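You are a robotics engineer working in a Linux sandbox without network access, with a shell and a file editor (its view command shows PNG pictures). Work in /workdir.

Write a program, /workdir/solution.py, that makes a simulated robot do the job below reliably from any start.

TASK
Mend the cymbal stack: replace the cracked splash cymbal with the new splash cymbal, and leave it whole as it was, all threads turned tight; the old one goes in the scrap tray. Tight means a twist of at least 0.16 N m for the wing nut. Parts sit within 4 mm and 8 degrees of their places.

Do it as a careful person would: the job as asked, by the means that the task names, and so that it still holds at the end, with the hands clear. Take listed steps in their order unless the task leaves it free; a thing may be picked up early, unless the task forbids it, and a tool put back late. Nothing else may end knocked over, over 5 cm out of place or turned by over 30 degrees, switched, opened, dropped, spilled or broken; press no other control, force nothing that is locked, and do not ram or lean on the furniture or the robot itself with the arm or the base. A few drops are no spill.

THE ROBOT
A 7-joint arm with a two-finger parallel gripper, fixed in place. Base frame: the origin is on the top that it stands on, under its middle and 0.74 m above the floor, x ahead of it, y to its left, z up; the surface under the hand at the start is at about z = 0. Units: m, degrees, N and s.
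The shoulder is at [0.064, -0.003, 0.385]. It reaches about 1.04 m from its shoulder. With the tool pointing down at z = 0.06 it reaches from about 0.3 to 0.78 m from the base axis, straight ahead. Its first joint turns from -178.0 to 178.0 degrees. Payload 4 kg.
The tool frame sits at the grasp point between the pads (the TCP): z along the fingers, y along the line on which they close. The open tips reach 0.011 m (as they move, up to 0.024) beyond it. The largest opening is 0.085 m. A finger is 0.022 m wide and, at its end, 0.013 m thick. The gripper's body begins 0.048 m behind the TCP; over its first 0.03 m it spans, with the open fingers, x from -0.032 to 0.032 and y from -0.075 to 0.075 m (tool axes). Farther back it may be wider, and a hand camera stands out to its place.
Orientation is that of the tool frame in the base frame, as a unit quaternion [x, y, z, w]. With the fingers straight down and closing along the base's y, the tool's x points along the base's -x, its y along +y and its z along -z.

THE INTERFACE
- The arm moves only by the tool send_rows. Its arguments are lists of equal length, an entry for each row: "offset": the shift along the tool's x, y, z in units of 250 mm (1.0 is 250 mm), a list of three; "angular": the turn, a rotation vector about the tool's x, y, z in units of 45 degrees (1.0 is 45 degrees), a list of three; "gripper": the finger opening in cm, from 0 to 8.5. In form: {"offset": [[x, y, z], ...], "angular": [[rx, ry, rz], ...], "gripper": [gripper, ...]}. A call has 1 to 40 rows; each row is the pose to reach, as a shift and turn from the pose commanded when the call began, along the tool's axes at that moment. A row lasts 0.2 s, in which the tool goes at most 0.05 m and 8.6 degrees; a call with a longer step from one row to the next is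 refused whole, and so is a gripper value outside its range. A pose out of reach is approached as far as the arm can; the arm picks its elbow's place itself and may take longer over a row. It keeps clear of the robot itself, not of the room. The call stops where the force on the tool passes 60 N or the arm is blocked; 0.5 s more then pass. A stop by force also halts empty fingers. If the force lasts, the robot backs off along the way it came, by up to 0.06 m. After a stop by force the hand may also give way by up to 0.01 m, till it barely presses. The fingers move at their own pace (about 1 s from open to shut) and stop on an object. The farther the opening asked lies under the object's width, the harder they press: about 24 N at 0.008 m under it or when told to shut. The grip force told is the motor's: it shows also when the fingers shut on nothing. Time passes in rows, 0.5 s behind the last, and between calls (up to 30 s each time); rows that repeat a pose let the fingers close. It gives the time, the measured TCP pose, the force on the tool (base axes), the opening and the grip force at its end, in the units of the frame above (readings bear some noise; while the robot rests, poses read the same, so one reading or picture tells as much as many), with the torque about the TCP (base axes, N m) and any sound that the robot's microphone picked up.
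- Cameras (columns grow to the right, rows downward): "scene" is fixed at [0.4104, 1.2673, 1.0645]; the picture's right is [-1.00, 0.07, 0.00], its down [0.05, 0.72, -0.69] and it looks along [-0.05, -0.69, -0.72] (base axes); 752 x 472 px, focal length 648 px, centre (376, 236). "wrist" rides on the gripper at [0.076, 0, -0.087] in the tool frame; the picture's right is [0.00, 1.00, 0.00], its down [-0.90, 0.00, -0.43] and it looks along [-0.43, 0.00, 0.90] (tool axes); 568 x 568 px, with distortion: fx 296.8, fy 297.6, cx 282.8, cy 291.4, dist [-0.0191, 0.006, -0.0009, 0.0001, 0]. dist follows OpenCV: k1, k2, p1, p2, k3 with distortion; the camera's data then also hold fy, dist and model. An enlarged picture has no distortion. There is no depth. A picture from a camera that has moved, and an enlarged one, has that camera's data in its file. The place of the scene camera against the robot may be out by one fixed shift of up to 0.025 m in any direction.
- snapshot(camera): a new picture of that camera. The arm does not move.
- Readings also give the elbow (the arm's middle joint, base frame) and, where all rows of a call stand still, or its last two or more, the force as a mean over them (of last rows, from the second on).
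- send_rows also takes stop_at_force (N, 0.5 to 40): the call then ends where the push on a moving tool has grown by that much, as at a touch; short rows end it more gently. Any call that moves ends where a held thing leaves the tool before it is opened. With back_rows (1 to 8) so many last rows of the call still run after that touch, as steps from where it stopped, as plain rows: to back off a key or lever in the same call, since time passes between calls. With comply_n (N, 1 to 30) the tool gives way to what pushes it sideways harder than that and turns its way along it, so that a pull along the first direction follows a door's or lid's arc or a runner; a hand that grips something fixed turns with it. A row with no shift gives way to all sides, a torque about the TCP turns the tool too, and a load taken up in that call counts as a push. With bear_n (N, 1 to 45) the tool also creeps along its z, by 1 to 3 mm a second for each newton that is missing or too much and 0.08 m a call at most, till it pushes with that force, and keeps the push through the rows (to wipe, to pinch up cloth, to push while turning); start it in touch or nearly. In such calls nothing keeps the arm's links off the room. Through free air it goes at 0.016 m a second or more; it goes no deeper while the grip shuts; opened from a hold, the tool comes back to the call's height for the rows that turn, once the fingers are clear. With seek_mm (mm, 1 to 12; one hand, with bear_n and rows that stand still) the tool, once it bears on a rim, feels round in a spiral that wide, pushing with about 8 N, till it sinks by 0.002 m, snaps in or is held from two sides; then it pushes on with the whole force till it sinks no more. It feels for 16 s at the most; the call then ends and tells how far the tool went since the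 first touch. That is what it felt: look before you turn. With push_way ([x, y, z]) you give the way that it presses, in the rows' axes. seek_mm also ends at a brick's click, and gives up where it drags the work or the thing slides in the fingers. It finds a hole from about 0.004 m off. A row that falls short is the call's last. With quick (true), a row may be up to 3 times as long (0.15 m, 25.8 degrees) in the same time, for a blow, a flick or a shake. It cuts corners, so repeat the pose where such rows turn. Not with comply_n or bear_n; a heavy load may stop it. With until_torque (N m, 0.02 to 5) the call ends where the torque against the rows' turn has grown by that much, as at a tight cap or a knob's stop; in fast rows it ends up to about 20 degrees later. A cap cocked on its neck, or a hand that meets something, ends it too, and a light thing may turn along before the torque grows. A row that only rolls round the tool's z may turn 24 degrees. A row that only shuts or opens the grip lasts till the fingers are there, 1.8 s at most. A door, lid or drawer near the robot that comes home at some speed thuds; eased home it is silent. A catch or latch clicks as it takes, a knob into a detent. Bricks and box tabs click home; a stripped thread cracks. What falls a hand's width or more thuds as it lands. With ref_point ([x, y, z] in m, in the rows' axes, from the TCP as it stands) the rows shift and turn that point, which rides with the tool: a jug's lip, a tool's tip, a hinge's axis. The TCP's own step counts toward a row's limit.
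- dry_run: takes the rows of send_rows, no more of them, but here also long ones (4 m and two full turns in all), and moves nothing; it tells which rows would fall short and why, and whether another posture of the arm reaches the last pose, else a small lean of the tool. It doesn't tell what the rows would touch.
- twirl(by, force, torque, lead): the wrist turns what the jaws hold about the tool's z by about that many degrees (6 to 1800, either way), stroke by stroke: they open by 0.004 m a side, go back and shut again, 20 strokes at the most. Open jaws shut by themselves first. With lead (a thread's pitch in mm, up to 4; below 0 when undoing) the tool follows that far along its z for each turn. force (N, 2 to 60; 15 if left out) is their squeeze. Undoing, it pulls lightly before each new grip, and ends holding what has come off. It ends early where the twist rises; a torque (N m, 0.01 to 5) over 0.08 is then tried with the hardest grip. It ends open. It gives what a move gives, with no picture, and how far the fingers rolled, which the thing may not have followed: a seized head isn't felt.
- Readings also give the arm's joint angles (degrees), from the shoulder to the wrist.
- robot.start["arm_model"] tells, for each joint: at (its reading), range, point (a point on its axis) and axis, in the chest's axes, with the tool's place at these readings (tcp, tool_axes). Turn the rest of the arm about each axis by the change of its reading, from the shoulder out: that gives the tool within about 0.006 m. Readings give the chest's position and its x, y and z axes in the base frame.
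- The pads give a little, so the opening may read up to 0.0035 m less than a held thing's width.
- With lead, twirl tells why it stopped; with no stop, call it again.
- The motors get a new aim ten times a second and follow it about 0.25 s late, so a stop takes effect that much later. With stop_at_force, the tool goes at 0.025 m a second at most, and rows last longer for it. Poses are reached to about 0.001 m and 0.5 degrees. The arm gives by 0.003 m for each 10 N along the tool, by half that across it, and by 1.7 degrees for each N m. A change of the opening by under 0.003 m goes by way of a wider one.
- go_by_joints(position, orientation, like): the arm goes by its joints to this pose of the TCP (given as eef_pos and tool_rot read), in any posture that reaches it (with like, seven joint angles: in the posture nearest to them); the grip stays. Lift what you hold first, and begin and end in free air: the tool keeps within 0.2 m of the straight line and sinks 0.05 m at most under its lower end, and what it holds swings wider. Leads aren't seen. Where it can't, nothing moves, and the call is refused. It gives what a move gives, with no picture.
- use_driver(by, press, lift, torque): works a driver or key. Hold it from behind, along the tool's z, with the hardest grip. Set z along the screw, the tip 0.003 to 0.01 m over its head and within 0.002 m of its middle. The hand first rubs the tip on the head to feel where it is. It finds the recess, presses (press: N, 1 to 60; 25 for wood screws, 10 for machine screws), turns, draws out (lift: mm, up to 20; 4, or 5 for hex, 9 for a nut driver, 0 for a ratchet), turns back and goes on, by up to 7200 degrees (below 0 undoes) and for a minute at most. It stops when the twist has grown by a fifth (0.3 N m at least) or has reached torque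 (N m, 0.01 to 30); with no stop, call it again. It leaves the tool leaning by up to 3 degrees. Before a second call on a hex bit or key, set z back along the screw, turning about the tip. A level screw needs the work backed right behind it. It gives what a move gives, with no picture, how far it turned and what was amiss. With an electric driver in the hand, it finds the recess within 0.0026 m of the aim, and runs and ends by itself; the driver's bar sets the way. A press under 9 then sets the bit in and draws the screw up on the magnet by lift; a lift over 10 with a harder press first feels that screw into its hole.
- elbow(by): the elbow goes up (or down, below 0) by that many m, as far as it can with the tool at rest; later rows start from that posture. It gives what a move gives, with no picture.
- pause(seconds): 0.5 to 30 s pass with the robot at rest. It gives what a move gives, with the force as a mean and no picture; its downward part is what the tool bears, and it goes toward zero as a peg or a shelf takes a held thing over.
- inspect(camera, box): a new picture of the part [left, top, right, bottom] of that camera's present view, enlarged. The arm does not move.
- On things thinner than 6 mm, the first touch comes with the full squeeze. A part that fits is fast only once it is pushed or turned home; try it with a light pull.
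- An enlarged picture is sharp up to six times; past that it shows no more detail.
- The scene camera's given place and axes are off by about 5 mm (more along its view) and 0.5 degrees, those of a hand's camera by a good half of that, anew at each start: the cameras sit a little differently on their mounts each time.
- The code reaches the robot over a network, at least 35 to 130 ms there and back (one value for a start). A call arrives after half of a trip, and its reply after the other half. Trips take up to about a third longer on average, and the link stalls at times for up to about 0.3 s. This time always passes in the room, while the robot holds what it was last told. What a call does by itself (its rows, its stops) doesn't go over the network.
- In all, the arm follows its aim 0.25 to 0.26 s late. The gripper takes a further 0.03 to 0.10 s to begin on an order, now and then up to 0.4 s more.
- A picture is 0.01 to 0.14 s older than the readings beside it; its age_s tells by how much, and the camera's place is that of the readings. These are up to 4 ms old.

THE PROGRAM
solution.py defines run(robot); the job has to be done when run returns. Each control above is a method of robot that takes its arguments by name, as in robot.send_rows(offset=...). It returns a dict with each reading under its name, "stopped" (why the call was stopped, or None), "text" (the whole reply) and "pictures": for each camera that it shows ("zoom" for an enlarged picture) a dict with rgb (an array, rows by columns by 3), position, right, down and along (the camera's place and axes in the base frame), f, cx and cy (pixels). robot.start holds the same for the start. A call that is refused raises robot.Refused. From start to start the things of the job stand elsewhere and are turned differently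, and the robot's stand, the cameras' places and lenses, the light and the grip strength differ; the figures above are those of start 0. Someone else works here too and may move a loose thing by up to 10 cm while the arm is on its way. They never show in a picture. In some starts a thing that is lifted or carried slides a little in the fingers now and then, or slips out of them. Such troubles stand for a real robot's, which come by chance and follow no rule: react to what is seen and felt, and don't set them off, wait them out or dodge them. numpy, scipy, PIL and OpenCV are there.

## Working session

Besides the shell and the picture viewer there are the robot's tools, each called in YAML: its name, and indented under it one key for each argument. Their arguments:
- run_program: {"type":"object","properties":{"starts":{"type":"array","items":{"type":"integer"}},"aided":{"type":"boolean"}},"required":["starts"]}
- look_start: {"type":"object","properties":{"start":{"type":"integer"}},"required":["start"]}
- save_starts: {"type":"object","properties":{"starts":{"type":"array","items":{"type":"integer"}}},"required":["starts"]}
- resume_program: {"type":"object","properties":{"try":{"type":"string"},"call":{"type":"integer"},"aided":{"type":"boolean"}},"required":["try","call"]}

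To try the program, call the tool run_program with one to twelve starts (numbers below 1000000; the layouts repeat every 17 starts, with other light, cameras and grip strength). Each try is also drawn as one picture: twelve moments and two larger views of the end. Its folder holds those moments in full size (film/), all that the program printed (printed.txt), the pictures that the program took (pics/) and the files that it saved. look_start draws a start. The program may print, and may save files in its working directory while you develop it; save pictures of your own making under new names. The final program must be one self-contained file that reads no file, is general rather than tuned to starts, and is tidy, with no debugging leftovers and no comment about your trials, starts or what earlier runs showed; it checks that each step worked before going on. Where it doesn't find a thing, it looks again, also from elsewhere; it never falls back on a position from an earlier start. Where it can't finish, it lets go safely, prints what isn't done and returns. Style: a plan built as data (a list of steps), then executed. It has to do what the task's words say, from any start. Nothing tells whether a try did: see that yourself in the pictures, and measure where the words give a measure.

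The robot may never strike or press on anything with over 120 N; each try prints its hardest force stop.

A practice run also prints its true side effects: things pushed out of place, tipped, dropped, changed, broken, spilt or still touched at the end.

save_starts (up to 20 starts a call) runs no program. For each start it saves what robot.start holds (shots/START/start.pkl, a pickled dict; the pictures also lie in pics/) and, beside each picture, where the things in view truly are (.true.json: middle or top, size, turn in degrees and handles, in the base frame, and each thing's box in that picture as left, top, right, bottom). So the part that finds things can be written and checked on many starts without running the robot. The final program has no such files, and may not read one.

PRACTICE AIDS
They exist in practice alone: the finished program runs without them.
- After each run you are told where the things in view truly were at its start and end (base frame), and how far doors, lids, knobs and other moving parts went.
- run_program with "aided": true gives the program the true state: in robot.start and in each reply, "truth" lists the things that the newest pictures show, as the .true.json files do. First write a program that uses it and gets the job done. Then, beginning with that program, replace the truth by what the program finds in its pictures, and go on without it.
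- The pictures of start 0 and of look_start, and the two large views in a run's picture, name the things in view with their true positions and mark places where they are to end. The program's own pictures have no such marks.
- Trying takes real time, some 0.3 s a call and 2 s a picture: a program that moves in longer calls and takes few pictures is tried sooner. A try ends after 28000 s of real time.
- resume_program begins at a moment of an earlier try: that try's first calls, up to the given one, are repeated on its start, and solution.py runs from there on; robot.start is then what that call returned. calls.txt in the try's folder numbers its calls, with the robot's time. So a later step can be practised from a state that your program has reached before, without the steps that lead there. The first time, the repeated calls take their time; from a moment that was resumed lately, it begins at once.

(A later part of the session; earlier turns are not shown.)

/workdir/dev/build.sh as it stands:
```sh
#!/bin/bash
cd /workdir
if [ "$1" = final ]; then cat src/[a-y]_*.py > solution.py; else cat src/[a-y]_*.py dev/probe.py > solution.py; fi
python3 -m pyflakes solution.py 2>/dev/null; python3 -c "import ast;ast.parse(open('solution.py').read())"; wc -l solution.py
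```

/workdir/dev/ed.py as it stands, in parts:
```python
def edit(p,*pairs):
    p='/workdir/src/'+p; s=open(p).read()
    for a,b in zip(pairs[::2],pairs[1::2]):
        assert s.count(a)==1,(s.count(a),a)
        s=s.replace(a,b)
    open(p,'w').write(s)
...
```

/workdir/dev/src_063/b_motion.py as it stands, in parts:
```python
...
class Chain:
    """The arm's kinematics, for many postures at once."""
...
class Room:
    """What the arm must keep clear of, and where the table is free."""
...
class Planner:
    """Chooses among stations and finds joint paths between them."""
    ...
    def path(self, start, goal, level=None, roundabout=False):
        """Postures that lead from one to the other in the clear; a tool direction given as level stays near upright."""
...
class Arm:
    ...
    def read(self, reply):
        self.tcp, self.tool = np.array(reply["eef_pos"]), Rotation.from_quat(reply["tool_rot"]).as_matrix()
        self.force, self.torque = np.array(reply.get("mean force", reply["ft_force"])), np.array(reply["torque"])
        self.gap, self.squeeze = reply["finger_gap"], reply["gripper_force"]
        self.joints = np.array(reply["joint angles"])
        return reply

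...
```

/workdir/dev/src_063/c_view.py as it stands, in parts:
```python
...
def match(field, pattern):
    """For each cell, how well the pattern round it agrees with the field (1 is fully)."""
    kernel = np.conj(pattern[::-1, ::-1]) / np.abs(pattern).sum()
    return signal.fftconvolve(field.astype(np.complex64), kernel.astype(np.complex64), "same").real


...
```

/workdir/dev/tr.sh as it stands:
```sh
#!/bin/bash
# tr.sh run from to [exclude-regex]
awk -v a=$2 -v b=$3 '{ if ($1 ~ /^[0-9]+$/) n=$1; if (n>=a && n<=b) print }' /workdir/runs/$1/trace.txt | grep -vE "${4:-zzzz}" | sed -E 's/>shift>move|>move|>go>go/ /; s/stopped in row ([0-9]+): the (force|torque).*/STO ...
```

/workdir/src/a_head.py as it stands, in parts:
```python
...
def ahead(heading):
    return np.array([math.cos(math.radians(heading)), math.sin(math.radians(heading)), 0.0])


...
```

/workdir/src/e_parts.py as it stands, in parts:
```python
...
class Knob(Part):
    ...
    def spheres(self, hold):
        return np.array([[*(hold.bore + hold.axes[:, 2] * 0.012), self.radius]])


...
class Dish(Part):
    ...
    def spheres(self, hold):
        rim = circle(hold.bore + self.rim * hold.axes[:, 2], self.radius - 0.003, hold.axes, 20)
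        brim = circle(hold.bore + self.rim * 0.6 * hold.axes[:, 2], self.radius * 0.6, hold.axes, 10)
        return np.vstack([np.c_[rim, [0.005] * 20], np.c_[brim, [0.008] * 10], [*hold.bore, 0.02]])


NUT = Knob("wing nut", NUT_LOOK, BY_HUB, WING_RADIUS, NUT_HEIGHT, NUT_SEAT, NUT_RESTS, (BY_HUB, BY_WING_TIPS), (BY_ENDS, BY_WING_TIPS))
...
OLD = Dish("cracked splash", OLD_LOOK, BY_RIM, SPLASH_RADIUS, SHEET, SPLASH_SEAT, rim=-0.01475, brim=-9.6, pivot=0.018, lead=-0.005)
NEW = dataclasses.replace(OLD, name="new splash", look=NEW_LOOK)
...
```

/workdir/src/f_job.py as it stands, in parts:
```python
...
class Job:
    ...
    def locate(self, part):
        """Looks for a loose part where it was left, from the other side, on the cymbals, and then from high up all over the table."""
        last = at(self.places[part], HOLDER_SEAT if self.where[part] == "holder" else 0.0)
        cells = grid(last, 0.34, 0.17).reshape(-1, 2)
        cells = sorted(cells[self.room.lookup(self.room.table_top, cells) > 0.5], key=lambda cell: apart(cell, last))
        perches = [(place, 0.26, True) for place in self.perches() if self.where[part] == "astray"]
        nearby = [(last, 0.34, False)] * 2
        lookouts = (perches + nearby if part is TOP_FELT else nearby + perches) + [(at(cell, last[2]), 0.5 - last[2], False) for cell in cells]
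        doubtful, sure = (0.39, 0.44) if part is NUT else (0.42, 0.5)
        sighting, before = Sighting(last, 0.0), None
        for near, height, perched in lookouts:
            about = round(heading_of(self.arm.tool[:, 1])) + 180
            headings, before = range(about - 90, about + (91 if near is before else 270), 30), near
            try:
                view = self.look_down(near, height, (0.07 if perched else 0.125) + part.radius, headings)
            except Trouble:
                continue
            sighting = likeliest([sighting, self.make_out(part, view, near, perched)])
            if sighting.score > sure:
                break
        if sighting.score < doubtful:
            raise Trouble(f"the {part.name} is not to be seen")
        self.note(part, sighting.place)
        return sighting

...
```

View /workdir/v/m.png

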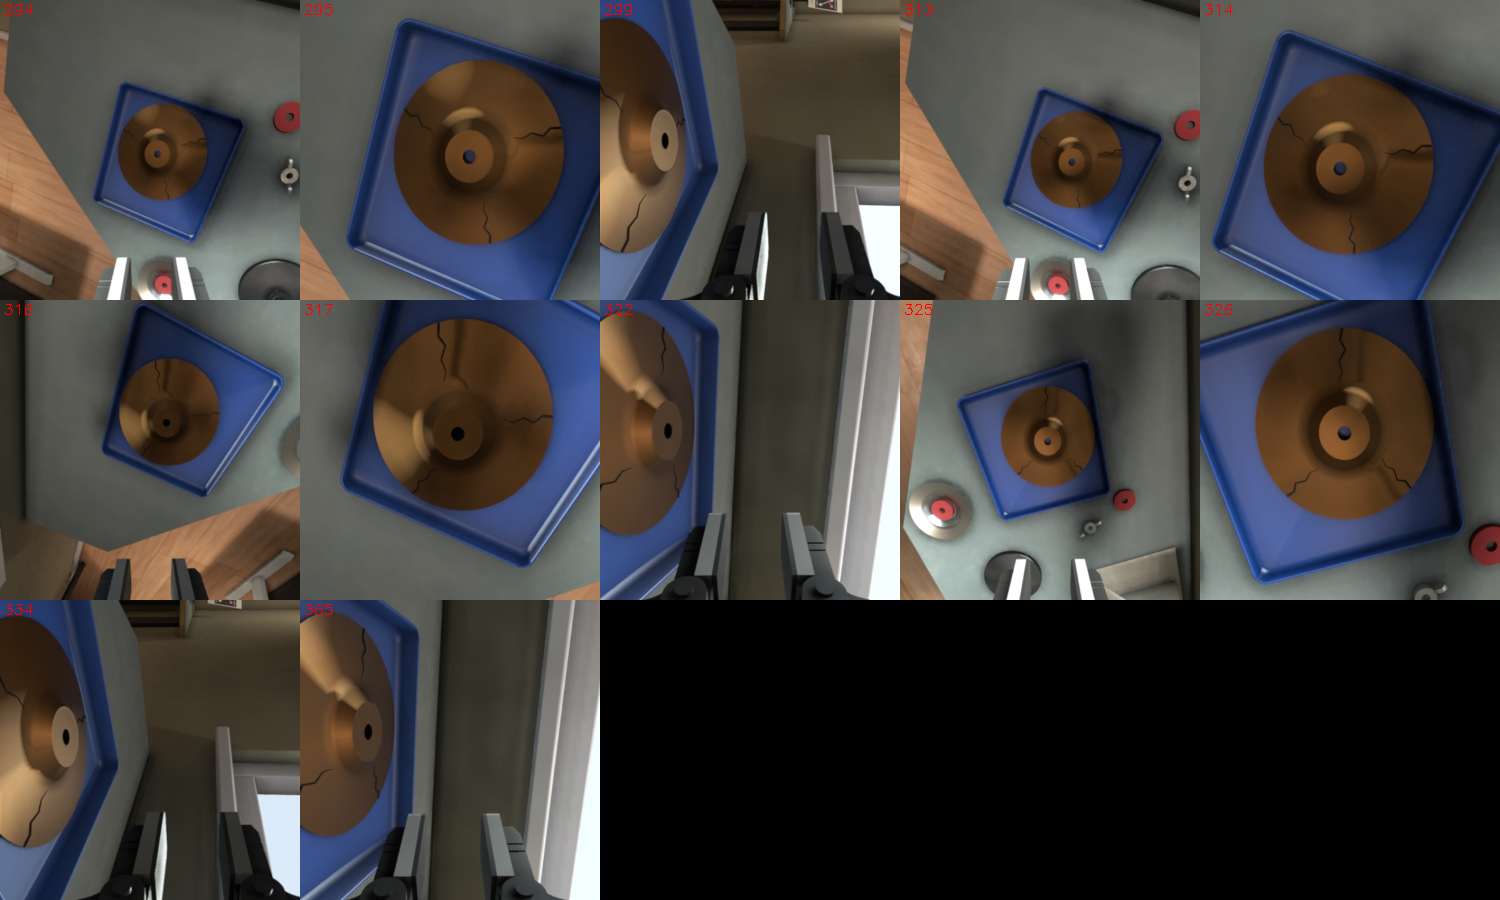

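```bash
cd /workdir && python3 - <<'EOF'
import glob,re,collections,numpy as np
D=collections.defaultdict(list)
for f in sorted(glob.glob('runs/0[4-6]*_start*/trace.txt')):
    L=open(f).read().split('\n')
    for i,l in enumerate(L[:-1]):
        if 'locate>look_down>look' in l and L[i+1].startswith('   spot r'):
            m=re.match(r'   spot (r\d+) \[.*, (.*)\] (\S+)',L[i+1]); D[m[1],m[2]].append((float(m[3]),f[5:-10]))
for k,v in D.items():
    v.sort(); print(k,len(v),'median',v[len(v)//2][0],[x for x in v if x[0]>0.3][:7])
EOF
```

```text
('r11', '0.0') 252 median 0.22 [(0.31, '043_start63'), (0.31, '055_start92'), (0.32, '043_start63'), (0.34, '043_start63'), (0.35, '041_start63'), (0.35, '041_start63'), (0.35, '043_start63')]
('r11', '136.0') 17 median 0.09 []
('r76', '80.5') 66 median 0.94 [(0.9, '046_start78'), (0.91, '062_start129'), (0.92, '062_start120'), (0.93, '046_start79'), (0.93, '046_start80'), (0.93, '046_start84'), (0.93, '046_start86')]
('r19', '0.0') 343 median 0.04 [(0.86, '055_start93'), (0.86, '060_start102'), (0.86, '060_start104'), (0.86, '060_start105'), (0.86, '060_start112'), (0.86, '060_start112'), (0.87, '046_start80')]
('r54', '0.0') 153 median 0.87 [(0.37, '055_start98'), (0.6, '063_start131'), (0.62, '062_start122'), (0.63, '062_start117'), (0.63, '063_start132'), (0.65, '062_start114'), (0.65, '063_start125')]
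('r19', '12.0') 29 median 0.17 [(0.31, '047_start77'), (0.31, '047_start77'), (0.32, '047_start77'), (0.32, '047_start77'), (0.32, '047_start77'), (0.33, '047_start77'), (0.33, '047_start77')]
('r19', '99.5') 29 median 0.31 [(0.31, '049_start77'), (0.32, '047_start77'), (0.32, '047_start77'), (0.35, '047_start77'), (0.35, '047_start77'), (0.35, '047_start77'), (0.35, '047_start77')]
('r19', '136.0') 6 median 0.49 [(0.43, '059_start82'), (0.45, '059_start82'), (0.47, '059_start82'), (0.49, '059_start82'), (0.5, '059_start82'), (0.54, '059_start82')]
```

```bash
cd /workdir && python3 - <<'EOF'
import sys; sys.path.insert(0,'dev')
from ed import *
edit('f_job.py','''        doubtful, sure = (0.39, 0.44) if part is NUT else (0.42, 0.5)
''','''        doubtful, sure = (0.39, 0.44) if part is NUT else (0.68, 0.75) if part in (OLD, NEW) else (0.42, 0.5)
''')
EOF
dev/build.sh
```

```text
2038 solution.py
```

run_program:
  starts: [149,150,151,152,153,154,155,156,157,162,174,179]
  aided: true

```text
start 149: the program ran to its end; ended at 723 s after 378 calls; force stops 0; side effects: none; picture: runs/067_start149/film.png
truly, at the start (base frame, m): cymbal stand middle [0.361, 0.389, 0.075], turned -135.0 degrees; new splash cymbal middle [0.223, 0.189, 0.074], turned -136.0 degrees; cymbal felt middle [0.361, 0.389, 0.115], turned -135.0 degrees; cup chime middle [0.361, 0.389, 0.131], turned -135.0 degrees; cymbal felt middle [0.361, 0.389, 0.129], turned -135.0 degrees; wing nut middle [0.361, 0.389, 0.147], turned -135.0 degrees; cracked splash cymbal middle [0.361, 0.389, 0.101], turned -135.0 degrees; scrap tray top [0.631, 0.503, 0.004], turned -144.0 degrees; cymbal holder middle [0.223, 0.189, 0.046], turned -136.0 degrees
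truly, at the end (base frame, m): cymbal stand middle [0.361, 0.389, 0.075], turned -135.0 degrees; new splash cymbal middle [0.361, 0.389, 0.101], turned -99.0 degrees; cymbal felt middle [0.361, 0.389, 0.115], turned 105.0 degrees; cup chime middle [0.361, 0.389, 0.131], turned -136.0 degrees; cymbal felt middle [0.361, 0.388, 0.129], turned -136.0 degrees; wing nut middle [0.361, 0.389, 0.147], turned -70.0 degrees; cracked splash cymbal middle [0.644, 0.506, 0.013], turned -117.0 degrees; scrap tray top [0.631, 0.503, 0.004], turned -144.0 degrees; cymbal holder middle [0.223, 0.188, 0.046], turned -136.0 degrees; scrap tray middle [0.631, 0.503, 0.013], turned -144.0 degrees
Done.

start 150: the program ran to its end; ended at 663 s after 341 calls; force stops 0; side effects: none; picture: runs/067_start150/film.png
truly, at the start (base frame, m): cymbal stand middle [0.325, 0.353, 0.075], turned -135.0 degrees; new splash cymbal middle [0.218, 0.183, 0.074], turned -136.0 degrees; cymbal felt middle [0.325, 0.354, 0.115], turned -135.0 degrees; cup chime middle [0.325, 0.353, 0.131], turned -135.0 degrees; cymbal felt middle [0.325, 0.353, 0.129], turned -135.0 degrees; wing nut middle [0.325, 0.353, 0.147], turned -135.0 degrees; cracked splash cymbal middle [0.325, 0.354, 0.101], turned -135.0 degrees; scrap tray top [0.604, 0.42, 0.004], turned -133.0 degrees; cymbal leaflet middle [0.334, -0.004, 0.133], turned -134.0 degrees
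truly, at the end (base frame, m): cymbal stand middle [0.325, 0.353, 0.075], turned -135.0 degrees; new splash cymbal middle [0.325, 0.354, 0.101], turned -104.0 degrees; cymbal felt middle [0.326, 0.354, 0.115], turned -137.0 degrees; cup chime middle [0.324, 0.354, 0.131], turned -131.0 degrees; cymbal felt middle [0.326, 0.354, 0.129], turned -130.0 degrees; wing nut middle [0.325, 0.353, 0.147], turned -101.0 degrees; cracked splash cymbal middle [0.617, 0.416, 0.013], turned -119.0 degrees; scrap tray top [0.604, 0.42, 0.004], turned -133.0 degrees; cymbal holder middle [0.218, 0.183, 0.046], turned -136.0 degrees; scrap tray middle [0.604, 0.42, 0.013], turned -133.0 degrees
Done.

start 151: the program ran to its end; ended at 730 s after 363 calls; force stops 0; side effects: none; picture: runs/067_start151/film.png
truly, at the start (base frame, m): cymbal stand middle [0.361, 0.318, 0.075], turned -135.0 degrees; new splash cymbal middle [0.213, 0.187, 0.074], turned -115.0 degrees; cymbal felt middle [0.361, 0.318, 0.115], turned -135.0 degrees; cup chime middle [0.361, 0.318, 0.131], turned -135.0 degrees; cymbal felt middle [0.361, 0.318, 0.129], turned -135.0 degrees; wing nut middle [0.361, 0.318, 0.147], turned -135.0 degrees; cracked splash cymbal middle [0.361, 0.318, 0.101], turned -135.0 degrees; scrap tray top [0.622, 0.406, 0.004], turned -135.0 degrees; cymbal leaflet middle [0.373, -0.018, 0.133], turned -136.0 degrees
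truly, at the end (base frame, m): cymbal stand middle [0.361, 0.318, 0.075], turned -135.0 degrees; new splash cymbal middle [0.361, 0.317, 0.101], turned -74.0 degrees; cymbal felt middle [0.361, 0.318, 0.115], turned -121.0 degrees; cup chime middle [0.361, 0.318, 0.131], turned -141.0 degrees; cymbal felt middle [0.361, 0.318, 0.129], turned -141.0 degrees; wing nut middle [0.361, 0.318, 0.147], turned -106.0 degrees; cracked splash cymbal middle [0.636, 0.401, 0.013], turned -118.0 degrees; scrap tray top [0.622, 0.406, 0.004], turned -135.0 degrees; cymbal holder middle [0.213, 0.187, 0.046], turned -115.0 degrees; scrap tray middle [0.622, 0.406, 0.013], turned -135.0 degrees; cymbal leaflet middle [0.373, -0.018, 0.133], turned -136.0 degrees
Done.

start 152: the program ran to its end; ended at 789 s after 422 calls; force stops 0; side effects: none; picture: runs/067_start152/film.png
truly, at the start (base frame, m): cymbal stand middle [0.361, 0.318, 0.075], turned -135.0 degrees; new splash cymbal middle [0.245, 0.161, 0.074], turned -152.0 degrees; cymbal felt middle [0.361, 0.318, 0.115], turned -135.0 degrees; cup chime middle [0.361, 0.318, 0.131], turned -135.0 degrees; cymbal felt middle [0.361, 0.318, 0.129], turned -135.0 degrees; wing nut middle [0.361, 0.318, 0.147], turned -135.0 degrees; cracked splash cymbal middle [0.361, 0.318, 0.101], turned -135.0 degrees; scrap tray top [0.614, 0.414, 0.004], turned -131.0 degrees; scrap tray middle [0.614, 0.414, 0.013], turned -131.0 degrees; cymbal holder middle [0.245, 0.161, 0.046], turned -152.0 degrees
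truly, at the end (base frame, m): cymbal stand middle [0.361, 0.318, 0.075], turned -135.0 degrees; new splash cymbal middle [0.36, 0.318, 0.101], turned -107.0 degrees; cymbal felt middle [0.361, 0.319, 0.115], turned 90.0 degrees; cup chime middle [0.36, 0.317, 0.131], turned -140.0 degrees; cymbal felt middle [0.36, 0.318, 0.129], turned -142.0 degrees; wing nut middle [0.361, 0.318, 0.147], turned -73.0 degrees; cracked splash cymbal middle [0.627, 0.401, 0.013], turned -148.0 degrees; scrap tray top [0.614, 0.414, 0.004], turned -131.0 degrees; cymbal holder middle [0.245, 0.161, 0.046], turned -152.0 degrees; scrap tray middle [0.614, 0.414, 0.013], turned -131.0 degrees
Done.

start 153: the program ran to its end; ended at 652 s after 316 calls; force stops 0; side effects: none; picture: runs/067_start153/film.png
truly, at the start (base frame, m): cymbal stand middle [0.361, 0.389, 0.075], turned -135.0 degrees; new splash cymbal middle [0.248, 0.198, 0.074], turned -150.0 degrees; cymbal felt middle [0.361, 0.389, 0.115], turned -135.0 degrees; cup chime middle [0.361, 0.389, 0.131], turned -135.0 degrees; cymbal felt middle [0.361, 0.389, 0.129], turned -135.0 degrees; wing nut middle [0.361, 0.389, 0.147], turned -135.0 degrees; cracked splash cymbal middle [0.361, 0.389, 0.101], turned -135.0 degrees; scrap tray top [0.601, 0.491, 0.004], turned -138.0 degrees
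truly, at the end (base frame, m): cymbal stand middle [0.361, 0.389, 0.075], turned -135.0 degrees; new splash cymbal middle [0.36, 0.388, 0.101], turned -118.0 degrees; cymbal felt middle [0.36, 0.389, 0.115], turned -119.0 degrees; cup chime middle [0.36, 0.389, 0.131], turned -137.0 degrees; cymbal felt middle [0.361, 0.388, 0.129], turned -137.0 degrees; wing nut middle [0.361, 0.389, 0.147], turned 108.0 degrees; cracked splash cymbal middle [0.613, 0.488, 0.013], turned -127.0 degrees; scrap tray top [0.601, 0.491, 0.004], turned -138.0 degrees; cymbal holder middle [0.248, 0.198, 0.046], turned -150.0 degrees; scrap tray middle [0.601, 0.491, 0.013], turned -138.0 degrees
Done.

start 154: the program ran to its end; ended at 734 s after 371 calls; force stops 0; side effects: none; picture: runs/067_start154/film.png
truly, at the start (base frame, m): cymbal stand middle [0.389, -0.36, 0.075], turned 135.0 degrees; new splash cymbal middle [0.251, -0.172, 0.074], turned 130.0 degrees; cup chime middle [0.389, -0.361, 0.131], turned 135.0 degrees; cymbal felt middle [0.389, -0.361, 0.129], turned 135.0 degrees; wing nut middle [0.389, -0.36, 0.147], turned 135.0 degrees; cracked splash cymbal middle [0.389, -0.36, 0.101], turned 135.0 degrees; scrap tray top [0.488, -0.587, 0.004], turned 135.0 degrees; cymbal leaflet middle [0.018, -0.349, 0.133], turned 133.0 degrees; cymbal holder middle [0.251, -0.172, 0.046], turned 130.0 degrees
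truly, at the end (base frame, m): cymbal stand middle [0.389, -0.36, 0.075], turned 135.0 degrees; new splash cymbal middle [0.388, -0.36, 0.101], turned 163.0 degrees; cup chime middle [0.389, -0.36, 0.131], turned 152.0 degrees; cymbal felt middle [0.389, -0.36, 0.129], turned 152.0 degrees; wing nut middle [0.389, -0.36, 0.147], turned -132.0 degrees; cracked splash cymbal middle [0.487, -0.603, 0.013], turned 163.0 degrees; scrap tray top [0.488, -0.587, 0.004], turned 135.0 degrees; scrap tray middle [0.488, -0.587, 0.013], turned 135.0 degrees; cymbal holder middle [0.251, -0.173, 0.046], turned 130.0 degrees
set the wing nut on the rod: the fingers missed the wing nut
set the wing nut on the rod: the wing nut had to be set down to be taken anew
Done.

start 155: the program ran to its end; ended at 727 s after 366 calls; force stops 0; side effects: none; picture: runs/067_start155/film.png
truly, at the start (base frame, m): cymbal stand middle [0.361, 0.389, 0.075], turned -135.0 degrees; new splash cymbal middle [0.221, 0.231, 0.074], turned -126.0 degrees; cymbal felt middle [0.361, 0.389, 0.115], turned -135.0 degrees; cup chime middle [0.361, 0.389, 0.131], turned -135.0 degrees; cymbal felt middle [0.361, 0.389, 0.129], turned -135.0 degrees; wing nut middle [0.361, 0.389, 0.147], turned -135.0 degrees; cracked splash cymbal middle [0.361, 0.389, 0.101], turned -135.0 degrees; scrap tray top [0.633, 0.469, 0.004], turned -138.0 degrees; cymbal leaflet middle [0.365, 0.054, 0.133], turned -137.0 degrees
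truly, at the end (base frame, m): cymbal stand middle [0.361, 0.389, 0.075], turned -135.0 degrees; new splash cymbal middle [0.36, 0.389, 0.101], turned -90.0 degrees; cymbal felt middle [0.361, 0.389, 0.115], turned 44.0 degrees; cup chime middle [0.361, 0.389, 0.131], turned -145.0 degrees; cymbal felt middle [0.361, 0.388, 0.129], turned -145.0 degrees; wing nut middle [0.361, 0.389, 0.147], turned -135.0 degrees; cracked splash cymbal middle [0.648, 0.465, 0.013], turned -126.0 degrees; scrap tray top [0.633, 0.469, 0.004], turned -138.0 degrees; cymbal holder middle [0.221, 0.231, 0.046], turned -126.0 degrees; scrap tray middle [0.633, 0.469, 0.013], turned -138.0 degrees; cymbal leaflet middle [0.365, 0.054, 0.133], turned -137.0 degrees
Done.

start 156: the program ran to its end; ended at 757 s after 391 calls; force stops 0; side effects: none; picture: runs/067_start156/film.png
truly, at the start (base frame, m): cymbal stand middle [0.361, 0.389, 0.075], turned -135.0 degrees; new splash cymbal middle [0.265, 0.222, 0.074], turned -124.0 degrees; cymbal felt middle [0.361, 0.389, 0.115], turned -135.0 degrees; cup chime middle [0.361, 0.389, 0.131], turned -135.0 degrees; cymbal felt middle [0.361, 0.389, 0.129], turned -135.0 degrees; wing nut middle [0.361, 0.389, 0.147], turned -135.0 degrees; cracked splash cymbal middle [0.361, 0.389, 0.101], turned -135.0 degrees; scrap tray top [0.632, 0.5, 0.004], turned -145.0 degrees
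truly, at the end (base frame, m): cymbal stand middle [0.361, 0.389, 0.075], turned -135.0 degrees; new splash cymbal middle [0.36, 0.389, 0.101], turned -86.0 degrees; cymbal felt middle [0.361, 0.389, 0.115], turned -46.0 degrees; cup chime middle [0.359, 0.389, 0.131], turned -145.0 degrees; cymbal felt middle [0.361, 0.388, 0.129], turned -145.0 degrees; wing nut middle [0.361, 0.389, 0.147], turned -78.0 degrees; cracked splash cymbal middle [0.641, 0.496, 0.013], turned -126.0 degrees; scrap tray top [0.632, 0.5, 0.004], turned -145.0 degrees; cymbal holder middle [0.265, 0.222, 0.046], turned -124.0 degrees; scrap tray middle [0.632, 0.5, 0.013], turned -145.0 degrees; cymbal leaflet middle [0.353, 0.014, 0.133], turned -135.0 degrees
Done.

start 157: the program ran to its end; ended at 693 s after 348 calls; force stops 0; side effects: none; picture: runs/067_start157/film.png
truly, at the start (base frame, m): cymbal stand middle [0.361, 0.389, 0.075], turned -135.0 degrees; new splash cymbal middle [0.185, 0.302, 0.074], turned -139.0 degrees; cup chime middle [0.361, 0.389, 0.131], turned -135.0 degrees; cymbal felt middle [0.361, 0.389, 0.129], turned -135.0 degrees; wing nut middle [0.361, 0.389, 0.147], turned -135.0 degrees; cracked splash cymbal middle [0.361, 0.389, 0.101], turned -135.0 degrees; scrap tray top [0.631, 0.48, 0.004], turned -135.0 degrees; cymbal leaflet middle [0.373, 0.043, 0.133], turned -131.0 degrees
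truly, at the end (base frame, m): cymbal stand middle [0.361, 0.388, 0.075], turned -136.0 degrees; new splash cymbal middle [0.36, 0.389, 0.101], turned -116.0 degrees; cup chime middle [0.36, 0.388, 0.131], turned -140.0 degrees; cymbal felt middle [0.361, 0.388, 0.129], turned -140.0 degrees; wing nut middle [0.361, 0.388, 0.147], turned -150.0 degrees; cracked splash cymbal middle [0.646, 0.477, 0.013], turned -120.0 degrees; scrap tray top [0.631, 0.48, 0.004], turned -135.0 degrees; cymbal holder middle [0.185, 0.302, 0.046], turned -139.0 degrees; cymbal leaflet middle [0.373, 0.043, 0.133], turned -131.0 degrees; scrap tray middle [0.631, 0.48, 0.013], turned -135.0 degrees
Done.

start 162: the program ran to its end; ended at 733 s after 378 calls; force stops 0; side effects: none; picture: runs/067_start162/film.png
truly, at the start (base frame, m): cymbal stand middle [0.361, 0.389, 0.075], turned -135.0 degrees; new splash cymbal middle [0.191, 0.284, 0.074], turned -157.0 degrees; cymbal felt middle [0.361, 0.389, 0.115], turned -135.0 degrees; cup chime middle [0.361, 0.389, 0.131], turned -135.0 degrees; cymbal felt middle [0.361, 0.389, 0.129], turned -135.0 degrees; wing nut middle [0.361, 0.389, 0.147], turned -135.0 degrees; cracked splash cymbal middle [0.361, 0.389, 0.101], turned -135.0 degrees; scrap tray top [0.636, 0.474, 0.004], turned -125.0 degrees; cymbal holder middle [0.191, 0.284, 0.046], turned -157.0 degrees
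truly, at the end (base frame, m): cymbal stand middle [0.36, 0.389, 0.075], turned -135.0 degrees; new splash cymbal middle [0.361, 0.389, 0.101], turned -129.0 degrees; cymbal felt middle [0.361, 0.39, 0.115], turned -165.0 degrees; cup chime middle [0.36, 0.389, 0.131], turned -133.0 degrees; cymbal felt middle [0.36, 0.388, 0.129], turned -135.0 degrees; wing nut middle [0.36, 0.389, 0.147], turned -143.0 degrees; cracked splash cymbal middle [0.651, 0.476, 0.013], turned -107.0 degrees; scrap tray top [0.636, 0.474, 0.004], turned -125.0 degrees; cymbal holder middle [0.191, 0.284, 0.046], turned -157.0 degrees; cymbal leaflet middle [0.359, 0.076, 0.133], turned -132.0 degrees; scrap tray middle [0.636, 0.474, 0.013], turned -125.0 degrees
put the chime back with the top felt: the part left the fingers
Done.

start 174: the program ran to its end; ended at 670 s after 319 calls; force stops 0; side effects: none; picture: runs/067_start174/film.png
truly, at the start (base frame, m): cymbal stand middle [0.361, 0.389, 0.075], turned -135.0 degrees; new splash cymbal middle [0.185, 0.302, 0.074], turned -139.0 degrees; cymbal felt middle [0.361, 0.389, 0.115], turned -135.0 degrees; cup chime middle [0.361, 0.389, 0.131], turned -135.0 degrees; cymbal felt middle [0.361, 0.389, 0.129], turned -135.0 degrees; wing nut middle [0.361, 0.389, 0.147], turned -135.0 degrees; cracked splash cymbal middle [0.361, 0.389, 0.101], turned -135.0 degrees; scrap tray top [0.631, 0.48, 0.004], turned -135.0 degrees; cymbal leaflet middle [0.373, 0.043, 0.133], turned -131.0 degrees
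truly, at the end (base frame, m): cymbal stand middle [0.361, 0.389, 0.075], turned -135.0 degrees; new splash cymbal middle [0.36, 0.389, 0.101], turned -114.0 degrees; cymbal felt middle [0.361, 0.388, 0.115], turned 30.0 degrees; cup chime middle [0.361, 0.39, 0.131], turned -152.0 degrees; cymbal felt middle [0.361, 0.389, 0.129], turned -152.0 degrees; wing nut middle [0.361, 0.389, 0.147], turned 34.0 degrees; cracked splash cymbal middle [0.648, 0.474, 0.013], turned -118.0 degrees; scrap tray top [0.631, 0.48, 0.004], turned -135.0 degrees; cymbal holder middle [0.185, 0.303, 0.046], turned -139.0 degrees; scrap tray middle [0.631, 0.48, 0.013], turned -135.0 degrees; cymbal leaflet middle [0.373, 0.043, 0.133], turned -131.0 degrees
Done.

start 179: the program ran to its end; ended at 732 s after 362 calls; force stops 0; side effects: none; picture: runs/067_start179/film.png
truly, at the start (base frame, m): cymbal stand middle [0.361, 0.389, 0.075], turned -135.0 degrees; new splash cymbal middle [0.191, 0.284, 0.074], turned -157.0 degrees; cup chime middle [0.361, 0.389, 0.131], turned -135.0 degrees; cymbal felt middle [0.361, 0.389, 0.129], turned -135.0 degrees; wing nut middle [0.361, 0.389, 0.147], turned -135.0 degrees; cracked splash cymbal middle [0.361, 0.389, 0.101], turned -135.0 degrees; scrap tray top [0.636, 0.474, 0.004], turned -125.0 degrees; cymbal holder middle [0.191, 0.284, 0.046], turned -157.0 degrees
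truly, at the end (base frame, m): cymbal stand middle [0.361, 0.389, 0.075], turned -135.0 degrees; new splash cymbal middle [0.36, 0.39, 0.101], turned -129.0 degrees; cup chime middle [0.359, 0.389, 0.131], turned -136.0 degrees; cymbal felt middle [0.36, 0.39, 0.129], turned -137.0 degrees; wing nut middle [0.36, 0.389, 0.147], turned 18.0 degrees; cracked splash cymbal middle [0.656, 0.473, 0.013], turned -108.0 degrees; scrap tray top [0.636, 0.474, 0.004], turned -125.0 degrees; cymbal holder middle [0.191, 0.285, 0.046], turned -157.0 degrees; cymbal leaflet middle [0.359, 0.076, 0.133], turned -132.0 degrees; scrap tray middle [0.636, 0.474, 0.013], turned -125.0 degrees
Done.
```

```bash
cd /workdir && cat > dev/t62.py <<'EOF'
import glob,re,sys,collections,numpy as np
for f in sorted(glob.glob('/workdir/runs/0[6-9]*_start*/trace.txt')):
    if not any(k in f for k in sys.argv[1:]): continue
    L=open(f).read().split('\n'); cur=None; tries=collections.OrderedDict(); cen=collections.Counter(); none=collections.Counter(); Fm=(0,''); tw=[]
    for i,l in enumerate(L):
        m=re.match(r'   sight (.*?) (None)?\[',l)
        if m:
            cur=m[1].split()[-1][:3]; none[cur]+=bool(m[2])
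        if 'slips_on>sink' in l: tries[cur]=tries.get(cur,0)+1
        if 'seat>centre>settle' in l or 'seat>centre>move' in l: cen[cur]+='centre>move' in l
        m=re.search(r' F\[(.*?)\]',l)
        if m:
            F=np.linalg.norm(eval(m[1]))
            if F>Fm[0]: Fm=(F,'>'.join(l.split()[2].split('>')[1:3]))
        if 'twist' in l: tw.append(float(re.search(r' T(\S+)',l)[1]))
    cnt=lambda s: sum(s in l for l in L)
    print(f[14:-10].replace('_start',':'),dict(tries),'cen',{k:v//4 for k,v in cen.items() if v},'none',{k:v for k,v in none.items() if v},'F%.0f'%Fm[0],Fm[1],'uns',cnt('unscrew>wind'),'st',cnt('start_thread>wind'),'ti',cnt('tighten>wind'),'nip',cnt('nip_up>wind'),'T%.2f'%np.mean(tw[-4:] or [0]),'gomax',max(float(x) for x in re.findall(r'go cost (\S+)','\n'.join(L))))
EOF
python3 dev/t62.py 062_ 063_ 067_ | tr -d "'"
```

```text
062:113 {spl: 1, fel: 1, chi: 1, nut: 1} cen {} none {} F6 start_thread>wind uns 14 st 1 ti 12 nip 6 T0.30 gomax 5.6
062:114 {spl: 1, fel: 1, chi: 1, nut: 1} cen {} none {} F6 unscrew>nut_is_fast uns 14 st 1 ti 11 nip 10 T0.23 gomax 4.8
062:115 {spl: 5, fel: 1, chi: 1, nut: 1} cen {} none {spl: 1} F7 unscrew>nut_is_fast uns 14 st 1 ti 12 nip 9 T0.28 gomax 4.4
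062:116 {spl: 1, fel: 1, chi: 1, nut: 1} cen {} none {spl: 1} F6 start_thread>wind uns 14 st 1 ti 11 nip 4 T0.22 gomax 5.7
062:117 {spl: 1, fel: 1, chi: 1, nut: 1} cen {} none {} F8 unscrew>nut_is_fast uns 14 st 1 ti 11 nip 1 T0.22 gomax 5.6
062:118 {spl: 1, fel: 3, chi: 1, nut: 1} cen {} none {} F6 unscrew>nut_is_fast uns 14 st 1 ti 11 nip 4 T0.23 gomax 4.8
062:119 {spl: 4, fel: 1, chi: 1, nut: 1} cen {} none {spl: 3} F5 unscrew>nut_is_fast uns 14 st 1 ti 11 nip 1 T0.25 gomax 5.1
062:120 {spl: 1, fel: 1, chi: 1, nut: 1} cen {spl: 1} none {} F9 unscrew>nut_is_fast uns 14 st 1 ti 12 nip 11 T0.32 gomax 5.5
062:121 {spl: 1, fel: 1, chi: 1, nut: 1} cen {spl: 1} none {} F7 tighten>wind uns 14 st 1 ti 12 nip 5 T0.27 gomax 5.2
062:122 {spl: 1, fel: 1, chi: 1, nut: 1} cen {} none {} F8 unscrew>nut_is_fast uns 14 st 1 ti 11 nip 1 T0.24 gomax 4.2
062:123 {spl: 1, fel: 1, chi: 1, nut: 1} cen {} none {} F7 unscrew>nut_is_fast uns 14 st 1 ti 11 nip 4 T0.22 gomax 6.2
062:129 {spl: 1, fel: 1, chi: 1, nut: 2} cen {} none {} F6 unscrew>wind uns 14 st 1 ti 11 nip 1 T0.26 gomax 9.9
063:124 {spl: 1, fel: 1, chi: 1, nut: 1} cen {} none {} F7 unscrew>wind uns 14 st 1 ti 12 nip 8 T0.23 gomax 4.6
063:125 {spl: 1, fel: 1, chi: 1, nut: 1} cen {} none {} F5 start_thread>wind uns 14 st 1 ti 11 nip 11 T0.27 gomax 5.1
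063:126 {spl: 1, fel: 1, chi: 1, nut: 2} cen {spl: 1, fel: 1, chi: 1} none {} F7 tighten>wind uns 14 st 1 ti 11 nip 3 T0.22 gomax 4.8
063:127 {spl: 1, fel: 1, chi: 2, nut: 1} cen {chi: 1} none {} F7 start_thread>nut_is_fast uns 14 st 1 ti 11 nip 1 T0.24 gomax 5.1
063:128 {spl: 1, fel: 1, chi: 1, nut: 1} cen {} none {} F7 unscrew>nut_is_fast uns 14 st 1 ti 11 nip 1 T0.25 gomax 5.2
063:130 {spl: 1, fel: 1, chi: 1, nut: 1} cen {} none {} F7 unscrew>wind uns 14 st 1 ti 11 nip 1 T0.26 gomax 4.9
063:131 {spl: 1, fel: 1, chi: 1, nut: 1} cen {} none {} F5 unscrew>wind uns 14 st 1 ti 11 nip 2 T0.22 gomax 5.0
063:132 {spl: 1, fel: 1, chi: 1, nut: 1} cen {} none {} F8 unscrew>nut_is_fast uns 14 st 1 ti 11 nip 4 T0.24 gomax 4.1
063:133 {spl: 1, fel: 1, chi: 1, nut: 1} cen {} none {} F8 unscrew>wind uns 14 st 1 ti 12 nip 7 T0.24 gomax 5.1
063:134 {spl: 1, fel: 2, chi: 1, nut: 1} cen {fel: 1} none {} F43 find_stack>look_down uns 14 st 1 ti 12 nip 8 T0.27 gomax 5.5
063:135 {spl: 1, fel: 1, chi: 1, nut: 1} cen {} none {} F5 unscrew>nut_is_fast uns 14 st 1 ti 11 nip 1 T0.25 gomax 4.1
063:136 {spl: 1, fel: 1, chi: 1, nut: 1} cen {} none {} F5 unscrew>nut_is_fast uns 14 st 1 ti 12 nip 4 T0.25 gomax 5.2
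067:149 {spl: 1, fel: 1, chi: 1, nut: 1} cen {spl: 1} none {} F6 start_thread>nut_is_fast uns 14 st 1 ti 12 nip 6 T0.24 gomax 4.5
067:150 {spl: 1, fel: 1, chi: 1, nut: 1} cen {spl: 1} none {spl: 1} F6 unscrew>wind uns 14 st 1 ti 11 nip 1 T0.25 gomax 5.1
067:151 {spl: 1, fel: 1, chi: 1, nut: 2} cen {chi: 1} none {} F6 start_thread>wind uns 14 st 1 ti 12 nip 5 T0.22 gomax 5.0
067:152 {spl: 1, fel: 1, chi: 12, nut: 1} cen {chi: 1} none {chi: 1} F6 tighten>wind uns 14 st 1 ti 12 nip 6 T0.23 gomax 4.1
067:153 {spl: 1, fel: 1, chi: 1, nut: 1} cen {} none {} F5 tighten>wind uns 13 st 1 ti 11 nip 1 T0.26 gomax 5.1
067:154 {spl: 1, fel: 1, chi: 1, nut: 1} cen {} none {} F9 unscrew>wind uns 14 st 1 ti 11 nip 1 T0.27 gomax 21.2
067:155 {spl: 1, fel: 1, chi: 1, nut: 1} cen {} none {} F8 unscrew>nut_is_fast uns 14 st 1 ti 12 nip 7 T0.22 gomax 4.5
067:156 {spl: 1, fel: 1, chi: 1, nut: 1} cen {spl: 1} none {} F6 unscrew>nut_is_fast uns 14 st 1 ti 11 nip 12 T0.29 gomax 4.4
067:157 {spl: 1, fel: 1, chi: 1, nut: 1} cen {} none {} F7 unscrew>nut_is_fast uns 14 st 1 ti 12 nip 5 T0.22 gomax 6.3
067:162 {spl: 1, fel: 1, chi: 1, nut: 1} cen {} none {} F8 unscrew>nut_is_fast uns 14 st 1 ti 11 nip 6 T0.29 gomax 5.1
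067:174 {spl: 1, fel: 1, chi: 1, nut: 1} cen {} none {} F5 tighten>wind uns 13 st 1 ti 11 nip 1 T0.26 gomax 6.3
067:179 {spl: 1, fel: 1, chi: 1, nut: 1} cen {spl: 1} none {} F6 tighten>wind uns 14 st 1 ti 11 nip 6 T0.24 gomax 5.1
```

```bash
cd /workdir && W=200 dev/tr.sh 063_start134 0 9; echo; n=$(grep -n "slips_on>sink" runs/067_start152/trace.txt | sed -n 3p | cut -d: -f1); sed -n "$((n-12)),$((n+62))p" runs/067_start152/trace.txt | sed -E 's/attempt>stack>thread>//; s/stopped in row ([0-9]+): the (force|torque).*/STOP\1/; s/new\[[^ ]* [^ ]* [^ ]*//; s/(nut|cracked)\[.*//' | cut -c1-190 | grep -v "settle\|lift>"
```

```text
1 0 attempt>find_stack>lookouts>room [443.6,-43.3,416.6] h90 F[-0.4,-0.3,0.1] T0.01 g84.9/0 PIC0
 spot r54 [439.6,10.7,0.0] 0.25 0.0
 spot r54 [355.6,298.7,0.0] 0.62 0.0
2 2 attempt>find_stack [443.5,-43.1,430.8] h90 F[0.2,-0.8,-1.0] T0.0 g84.9/0 
3 4 attempt>find_stack>look_down [410.3,-84.8,536.8] h128 F[0.2,-0.2,-0.5] T0.0 g84.9/0 q[-113,-10,-76,85,-19,88,-107] dq0 
4 6 attempt>find_stack>look_down [427.8,-161.1,520.0] h163 F[-39.1,14.3,12.5] T-0.5 g87.0/4 q[-97,10,-68,86,-9,78,-74] dq9 
5 9 attempt>find_stack>look_down [476.2,-49.6,487.4] h176 F[-1.0,-1.0,-0.7] T0.01 g85.1/0 q[-55,16,-50,81,-1,82,-86] dq2 
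6 11 attempt>find_stack>look_down [473.6,81.0,463.6] h-169 F[0.2,-0.1,0.6] T0.02 g85.1/0 q[-20,15,-33,81,-1,82,-90] dq2 
7 13 attempt>find_stack>look_down [429.5,204.5,447.8] h-154 F[0.3,-0.1,0.3] T0.0 g85.1/0 q[12,16,-18,82,0,83,-94] dq1 
8 16 attempt>find_stack>look_down [347.5,307.7,442.7] h-140 F[0.1,1.1,-1.0] T-0.01 g85.1/0 q[44,15,-3,82,1,83,-97] dq3 
 go cost 0.6 of 10 cpu 0.4
9 16 attempt>find_stack>look_down>look [347.5,307.7,442.7] h-140 F[0.1,1.1,-1.0] T-0.01 g85.1/0 PIC1
 spot r54 [361.6,318.7,0.0] 0.96 0.0

229 470 attempt>stack>go>go [362.4, 503.0, 220.1] h170 F[-0.3, 0.5, -0.7] T-0.01 g2.2/25 q[81, 52, -4, 84, 61, 66, 139] dq1 
230 473 attempt>stack>go>go [306.3, 349.7, 219.5] h150 F[0.8, 0.0, -1.4] T-0.01 g2.2/25 q[90, 61, -1, 94, 55, 89, 111] dq1 
231 474 attempt>stack>go>go [306.1, 349.9, 211.8] h150 F[-0.8, -0.1, -1.5] T-0.03 g2.2/25 q[90, 62, -1, 93, 56, 88, 110] dq1 
   go cost 1.7 of 51 cpu 0.8
232 474 attempt>stack>look [306.1, 349.9, 211.8] h150 F[-0.8, -0.1, -1.5] T-0.03 g2.2/25 PIC24  felt[361, 319, 115]/0 chime[362, 317, 198]/1 felt[363, 316, 196]/1 
   spot r19 [360.7, 318.2, 109.0] 0.71 0.0
   spot r19 [360.7, 318.2, 109.0] 0.71 0.0
233 474 sh>sight_hold>look [306.1, 349.9, 211.8] h150 F[-0.8, -0.1, -1.5] T-0.03 g2.2/25 PIC25  felt[361, 319, 115]/0 chime[362, 317, 199]/1 felt[363, 316, 197]/1 
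   sight chime [-1.5, 0.0, 5.7]
235 478 sink>shift>move [302.2, 351.6, 178.6] h150 F[0.3, 0.4, -1.7] T0.0 g2.2/24 
237 481 slips_on>sink>shift>move [301.0, 352.6, 171.3] h149 F[-0.4, 0.9, 0.1] T-0.01 g2.2/24 STOP10
239 482 sh>sight_hold>look [301.3, 352.4, 178.0] h150 F[-0.2, -0.3, -1.0] T0.01 g2.2/24 PIC26  felt[361, 319, 115]/0 chime[358, 320, 165]/1 felt[359, 319, 163]/1 
   sight chime [0.3, 0.0, -0.7]
241 486 slips_on>sink>shift>move [301.2, 352.5, 171.6] h149 F[0.0, 0.0, 1.1] T0.01 g2.2/25 STOP8
243 487 sh>sight_hold>look [301.3, 352.2, 176.8] h149 F[0.8, 0.7, -0.8] T0.0 g2.2/24 PIC27  felt[361, 319, 115]/0 chime[357, 320, 164]/1 felt[358, 319, 162]/1 
   sight chime [-1.4, 0.0, 2.9]
245 492 slips_on>sink>shift>move [298.3, 350.2, 171.9] h150 F[1.0, -0.4, -0.3] T0.01 g2.2/24 STOP10
247 493 sh>sight_hold>look [299.7, 349.6, 177.8] h149 F[0.3, -0.5, -0.6] T0.02 g2.2/25 PIC28  felt[361, 319, 115]/0 chime[356, 317, 165]/1 felt[356, 316, 163]/1 
   sight chime [1.0, 0.0, -2.0]
250 498 slips_on>sink>shift>move [300.9, 350.3, 171.8] h150 F[-0.3, 0.2, -0.5] T-0.02 g2.2/24 STOP9
252 499 sh>sight_hold>look [299.9, 350.5, 177.1] h149 F[0.2, 0.8, -1.6] T0.01 g2.2/25 PIC29  felt[361, 319, 115]/0 chime[356, 318, 164]/1 felt[357, 317, 162]/1 
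   sight chime [-1.2, 0.0, 2.3]
254 503 slips_on>sink>shift>move [301.6, 352.7, 171.5] h149 F[-0.4, -0.3, 0.3] T-0.01 g2.2/24 STOP10
256 504 sh>sight_hold>look [301.4, 352.6, 176.2] h149 F[-0.5, 0.8, -1.5] T0.0 g2.2/25 PIC30  felt[361, 319, 115]/0 chime[357, 320, 164]/1 felt[358, 319, 162]/1 
   sight chime [0.9, 0.0, -1.4]
258 508 slips_on>sink>shift>move [300.9, 352.2, 172.0] h149 F[1.0, 0.8, 0.2] T0.0 g2.2/25 STOP9
260 509 sh>sight_hold>look [301.6, 352.2, 177.4] h149 F[0.2, -0.6, -0.7] T0.04 g2.2/25 PIC31  felt[361, 319, 115]/0 chime[357, 320, 165]/1 felt[358, 319, 163]/1 
   sight chime [0.6, 0.0, -1.8]
261 513 slips_on>sink>shift>move [301.4, 352.4, 171.6] h149 F[0.8, -0.3, 0.0] T0.0 g2.2/25 STOP9
263 514 sh>sight_hold>look [302.4, 352.0, 176.3] h149 F[0.5, 0.1, -1.6] T-0.03 g2.2/25 PIC32  felt[361, 319, 115]/0 chime[359, 320, 163]/1 felt[359, 319, 161]/1 
   sight chime [-1.0, 0.0, 2.1]
265 519 slips_on>sink>shift>move [295.8, 352.5, 171.2] h149 F[-0.5, -0.5, 0.5] T0.05 g2.2/24 STOP11
267 520 sh>sight_hold>look [295.8, 352.2, 177.6] h148 F[0.0, 0.5, -0.8] T-0.01 g2.2/25 PIC33  felt[361, 319, 115]/0 chime[352, 320, 164]/1 felt[353, 319, 162]/1 
   sight chime [0.8, 0.0, -1.7]
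270 525 slips_on>sink>shift>move [299.3, 350.1, 171.1] h149 F[0.0, -0.2, 1.3] T0.0 g2.2/25 STOP10
272 526 sh>sight_hold>look [298.9, 349.9, 177.1] h149 F[-0.4, 0.1, -1.0] T0.02 g2.2/24 PIC34  felt[361, 319, 115]/0 chime[355, 317, 164]/1 felt[356, 316, 162]/1 
   sight chime [0.2, 0.0, -0.5]
274 531 slips_on>sink>shift>move [303.2, 349.1, 165.4] h149 F[0.8, 0.1, -1.7] T0.02 g2.2/24 
275 531 slips_on>sh>sight_hold>look [303.2, 349.1, 165.4] h149 F[0.8, 0.1, -1.7] T0.02 g2.2/24 PIC35  felt[361, 319, 115]/0 chime[359, 317, 152]/1 felt[360, 314, 154]/13 
   sight chime None[0.0, 0.0, 2.5]
277 534 sh>sight_hold>look [302.7, 348.4, 177.5] h149 F[0.7, 0.0, -1.8] T0.02 g2.2/25 PIC36  felt[361, 319, 115]/0 chime[359, 316, 164]/1 felt[360, 316, 162]/1 
   sight chime [-1.6, 0.0, -1.7]
278 538 slips_on>sink>shift>move [302.7, 348.1, 171.9] h149 F[-0.6, 0.2, -0.5] T-0.03 g2.2/25 STOP10
280 539 sh>sight_hold>look [302.7, 348.2, 176.5] h149 F[-0.7, 0.2, -1.1] T0.01 g2.2/25 PIC37  felt[361, 319, 115]/0 chime[359, 316, 164]/1 felt[360, 316, 162]/1 
   sight chime [-0.2, 0.0, 0.4]
282 544 slips_on>sink>shift>move [302.5, 350.5, 167.4] h149 F[-0.4, 0.0, -1.2] T0.02 g2.2/24 
283 544 slips_on>sh>sight_hold>look [302.5, 350.5, 167.4] h149 F[-0.4, 0.0, -1.2] T0.02 g2.2/24 PIC38  felt[361, 319, 115]/0 chime[359, 318, 154]/1 felt[360, 318, 152]/1 
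   sight chime [0.6, 0.0, -1.3]
284 548 attempt>stack>seat>sink>shift>move [302.4, 351.6, 150.3] h149 F[-0.1, -0.4, -0.6] T0.0 g2.2/24 STOP7
285 548 attempt>stack>seat>shift>move [303.3, 351.5, 153.7] h150 F[0.6, 0.1, -1.0] T-0.02 g2.2/25 
286 551 attempt>stack>seat>centre>move [306.0, 351.0, 154.1] h149 F[-0.1, 0.1, -0.6] T0.01 g2.2/24 
```

```bash
cd /workdir && cat > dev/t63.py <<'EOF'
import sys; sys.path.insert(0,'/workdir/dev')
from lib import *
import re
YAW={}
seen=set()
for f in sorted(glob.glob('/workdir/runs/06[0237]_start*')):
    if not os.path.exists(f+'/states.pkl'): continue
    s=int(f.split('start')[1]); S=pickle.load(open(f+'/states.pkl','rb')); st=S['start']; ch=Chain(st); pl=Planner(ch,Room())
    M=json.load(open(f+'/meta.json')); T=[t for m in M for t in m['truth'] if t['name']=='cymbal stand']
    if not T: continue
    rod=np.array(T[0]['centre']); yaw=T[0].get('yaw',T[0].get('turn'))
    qs=[np.array(st['joint angles'])]
    for l in open(f+'/trace.txt'):
        if '>measure>' in l: break
        m=re.search(r' q(\[.*?\])',l)
        if m: qs.append(np.array(eval(m[1]),float))
    q=np.vstack([np.linspace(a,b,10) for a,b in zip(qs,qs[1:])]); c,r,n=pl.chain.spheres(q,np.zeros((0,4)))
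    v=(c-rod)@ahead(yaw+90)+r
    print(s%17,s,np.round(qs[0]).astype(int).tolist(),np.array(st['eef_pos']),'v start %.2f max %.2f'%(v[0].max(),v.max()),'arm %.2f'%v[:,:n].max())
EOF
python3 - <<'EOF'
import json; M=json.load(open('/workdir/runs/067_start152/meta.json')); print([t for m in M for t in m['truth'] if t['name']=='cymbal stand'][0])
EOF
python3 dev/t63.py | sort -n | awk '{k=$1; if (k!=p || $(NF-2)>0.33) print; p=k}'
```

```text
{'name': 'cymbal stand', 'centre': [0.361, 0.318, 0.075], 'size': [0.12, 0.12, 0.15], 'yaw': -135.0, 'tilt': 0, 'foot_top_z': [0.0, 0.15]}
0 102 [-7, 31, -43, 74, 20, 83, 146] [0.52 0.15 0.41] v start 0.36 max 0.36 arm 0.34
1 103 [117, -41, 79, 100, 40, 90, 138] [ 0.42 -0.03  0.4 ] v start 0.11 max 0.18 arm 0.18
2 104 [9, 29, -34, 73, 16, 83, 139] [0.49 0.24 0.41] v start 0.27 max 0.27 arm 0.25
2 155 [-12, 29, -49, 76, 22, 84, 144] [0.51 0.14 0.42] v start 0.35 max 0.35 arm 0.33
3 105 [54, 17, -1, 91, 0, 72, 125] [0.3  0.35 0.38] v start 0.12 max 0.12 arm 0.12
4 106 [91, 24, -7, 88, 3, 68, 82] [0.02 0.46 0.34] v start 0.09 max 0.12 arm 0.12
4 157 [-10, 32, -49, 73, 24, 85, 144] [0.52 0.14 0.41] v start 0.36 max 0.36 arm 0.34
4 174 [128, -43, 81, 95, 42, 92, 132] [0.45 0.02 0.41] v start 0.40 max 0.40 arm 0.40
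5 107 [72, 22, -8, 92, 3, 66, 100] [0.16 0.43 0.34] v start 0.06 max 0.13 arm 0.09
6 125 [-46, 11, 5, 97, -1, 72, -129] [ 0.3  -0.29  0.39] v start 0.10 max 0.10 arm 0.06
7 109 [-84, 21, 6, 84, -2, 75, -90] [ 0.08 -0.45  0.39] v start 0.37 max 0.37 arm 0.34
8 110 [29, 15, -15, 100, 4, 66, 134] [0.35 0.26 0.35] v start 0.07 max 0.12 arm 0.09
9 128 [51, 14, -4, 95, 1, 70, 125] [0.29 0.32 0.38] v start 0.12 max 0.12 arm 0.12
10 112 [74, 24, -6, 82, 2, 74, 100] [0.16 0.46 0.38] v start 0.10 max 0.10 arm 0.10
10 129 [96, 27, -26, 78, 12, 78, 58] [-0.13  0.44  0.39] v start 0.36 max 0.36 arm 0.30
11 113 [-50, 17, 4, 92, -1, 71, -126] [ 0.31 -0.34  0.38] v start 0.07 max 0.11 arm 0.07
11 130 [-95, 22, 3, 82, -1, 75, -81] [-0.   -0.46  0.38] v start 0.38 max 0.38 arm 0.35
12 114 [-33, 26, -56, 98, 23, 69, 151] [0.46 0.05 0.35] v start 0.33 max 0.33 arm 0.31
13 115 [90, 22, -4, 85, 1, 73, 86] [0.04 0.46 0.37] v start 0.09 max 0.12 arm 0.12
14 116 [79, 16, -2, 91, 0, 74, 99] [0.13 0.41 0.39] v start 0.11 max 0.12 arm 0.12
14 150 [-15, 35, -56, 75, 28, 84, 142] [0.53 0.13 0.39] v start 0.37 max 0.37 arm 0.35
15 100 [-140, -48, -100, 84, -48, 87, -141] [0.54 0.02 0.33] v start 0.41 max 0.44 arm 0.40
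15 134 [-135, -38, -84, 91, -38, 93, -130] [ 0.44 -0.04  0.42] v start 0.39 max 0.44 arm 0.41
16 101 [1, 33, -40, 82, 21, 72, 138] [0.5  0.2  0.34] v start 0.26 max 0.26 arm 0.23
```

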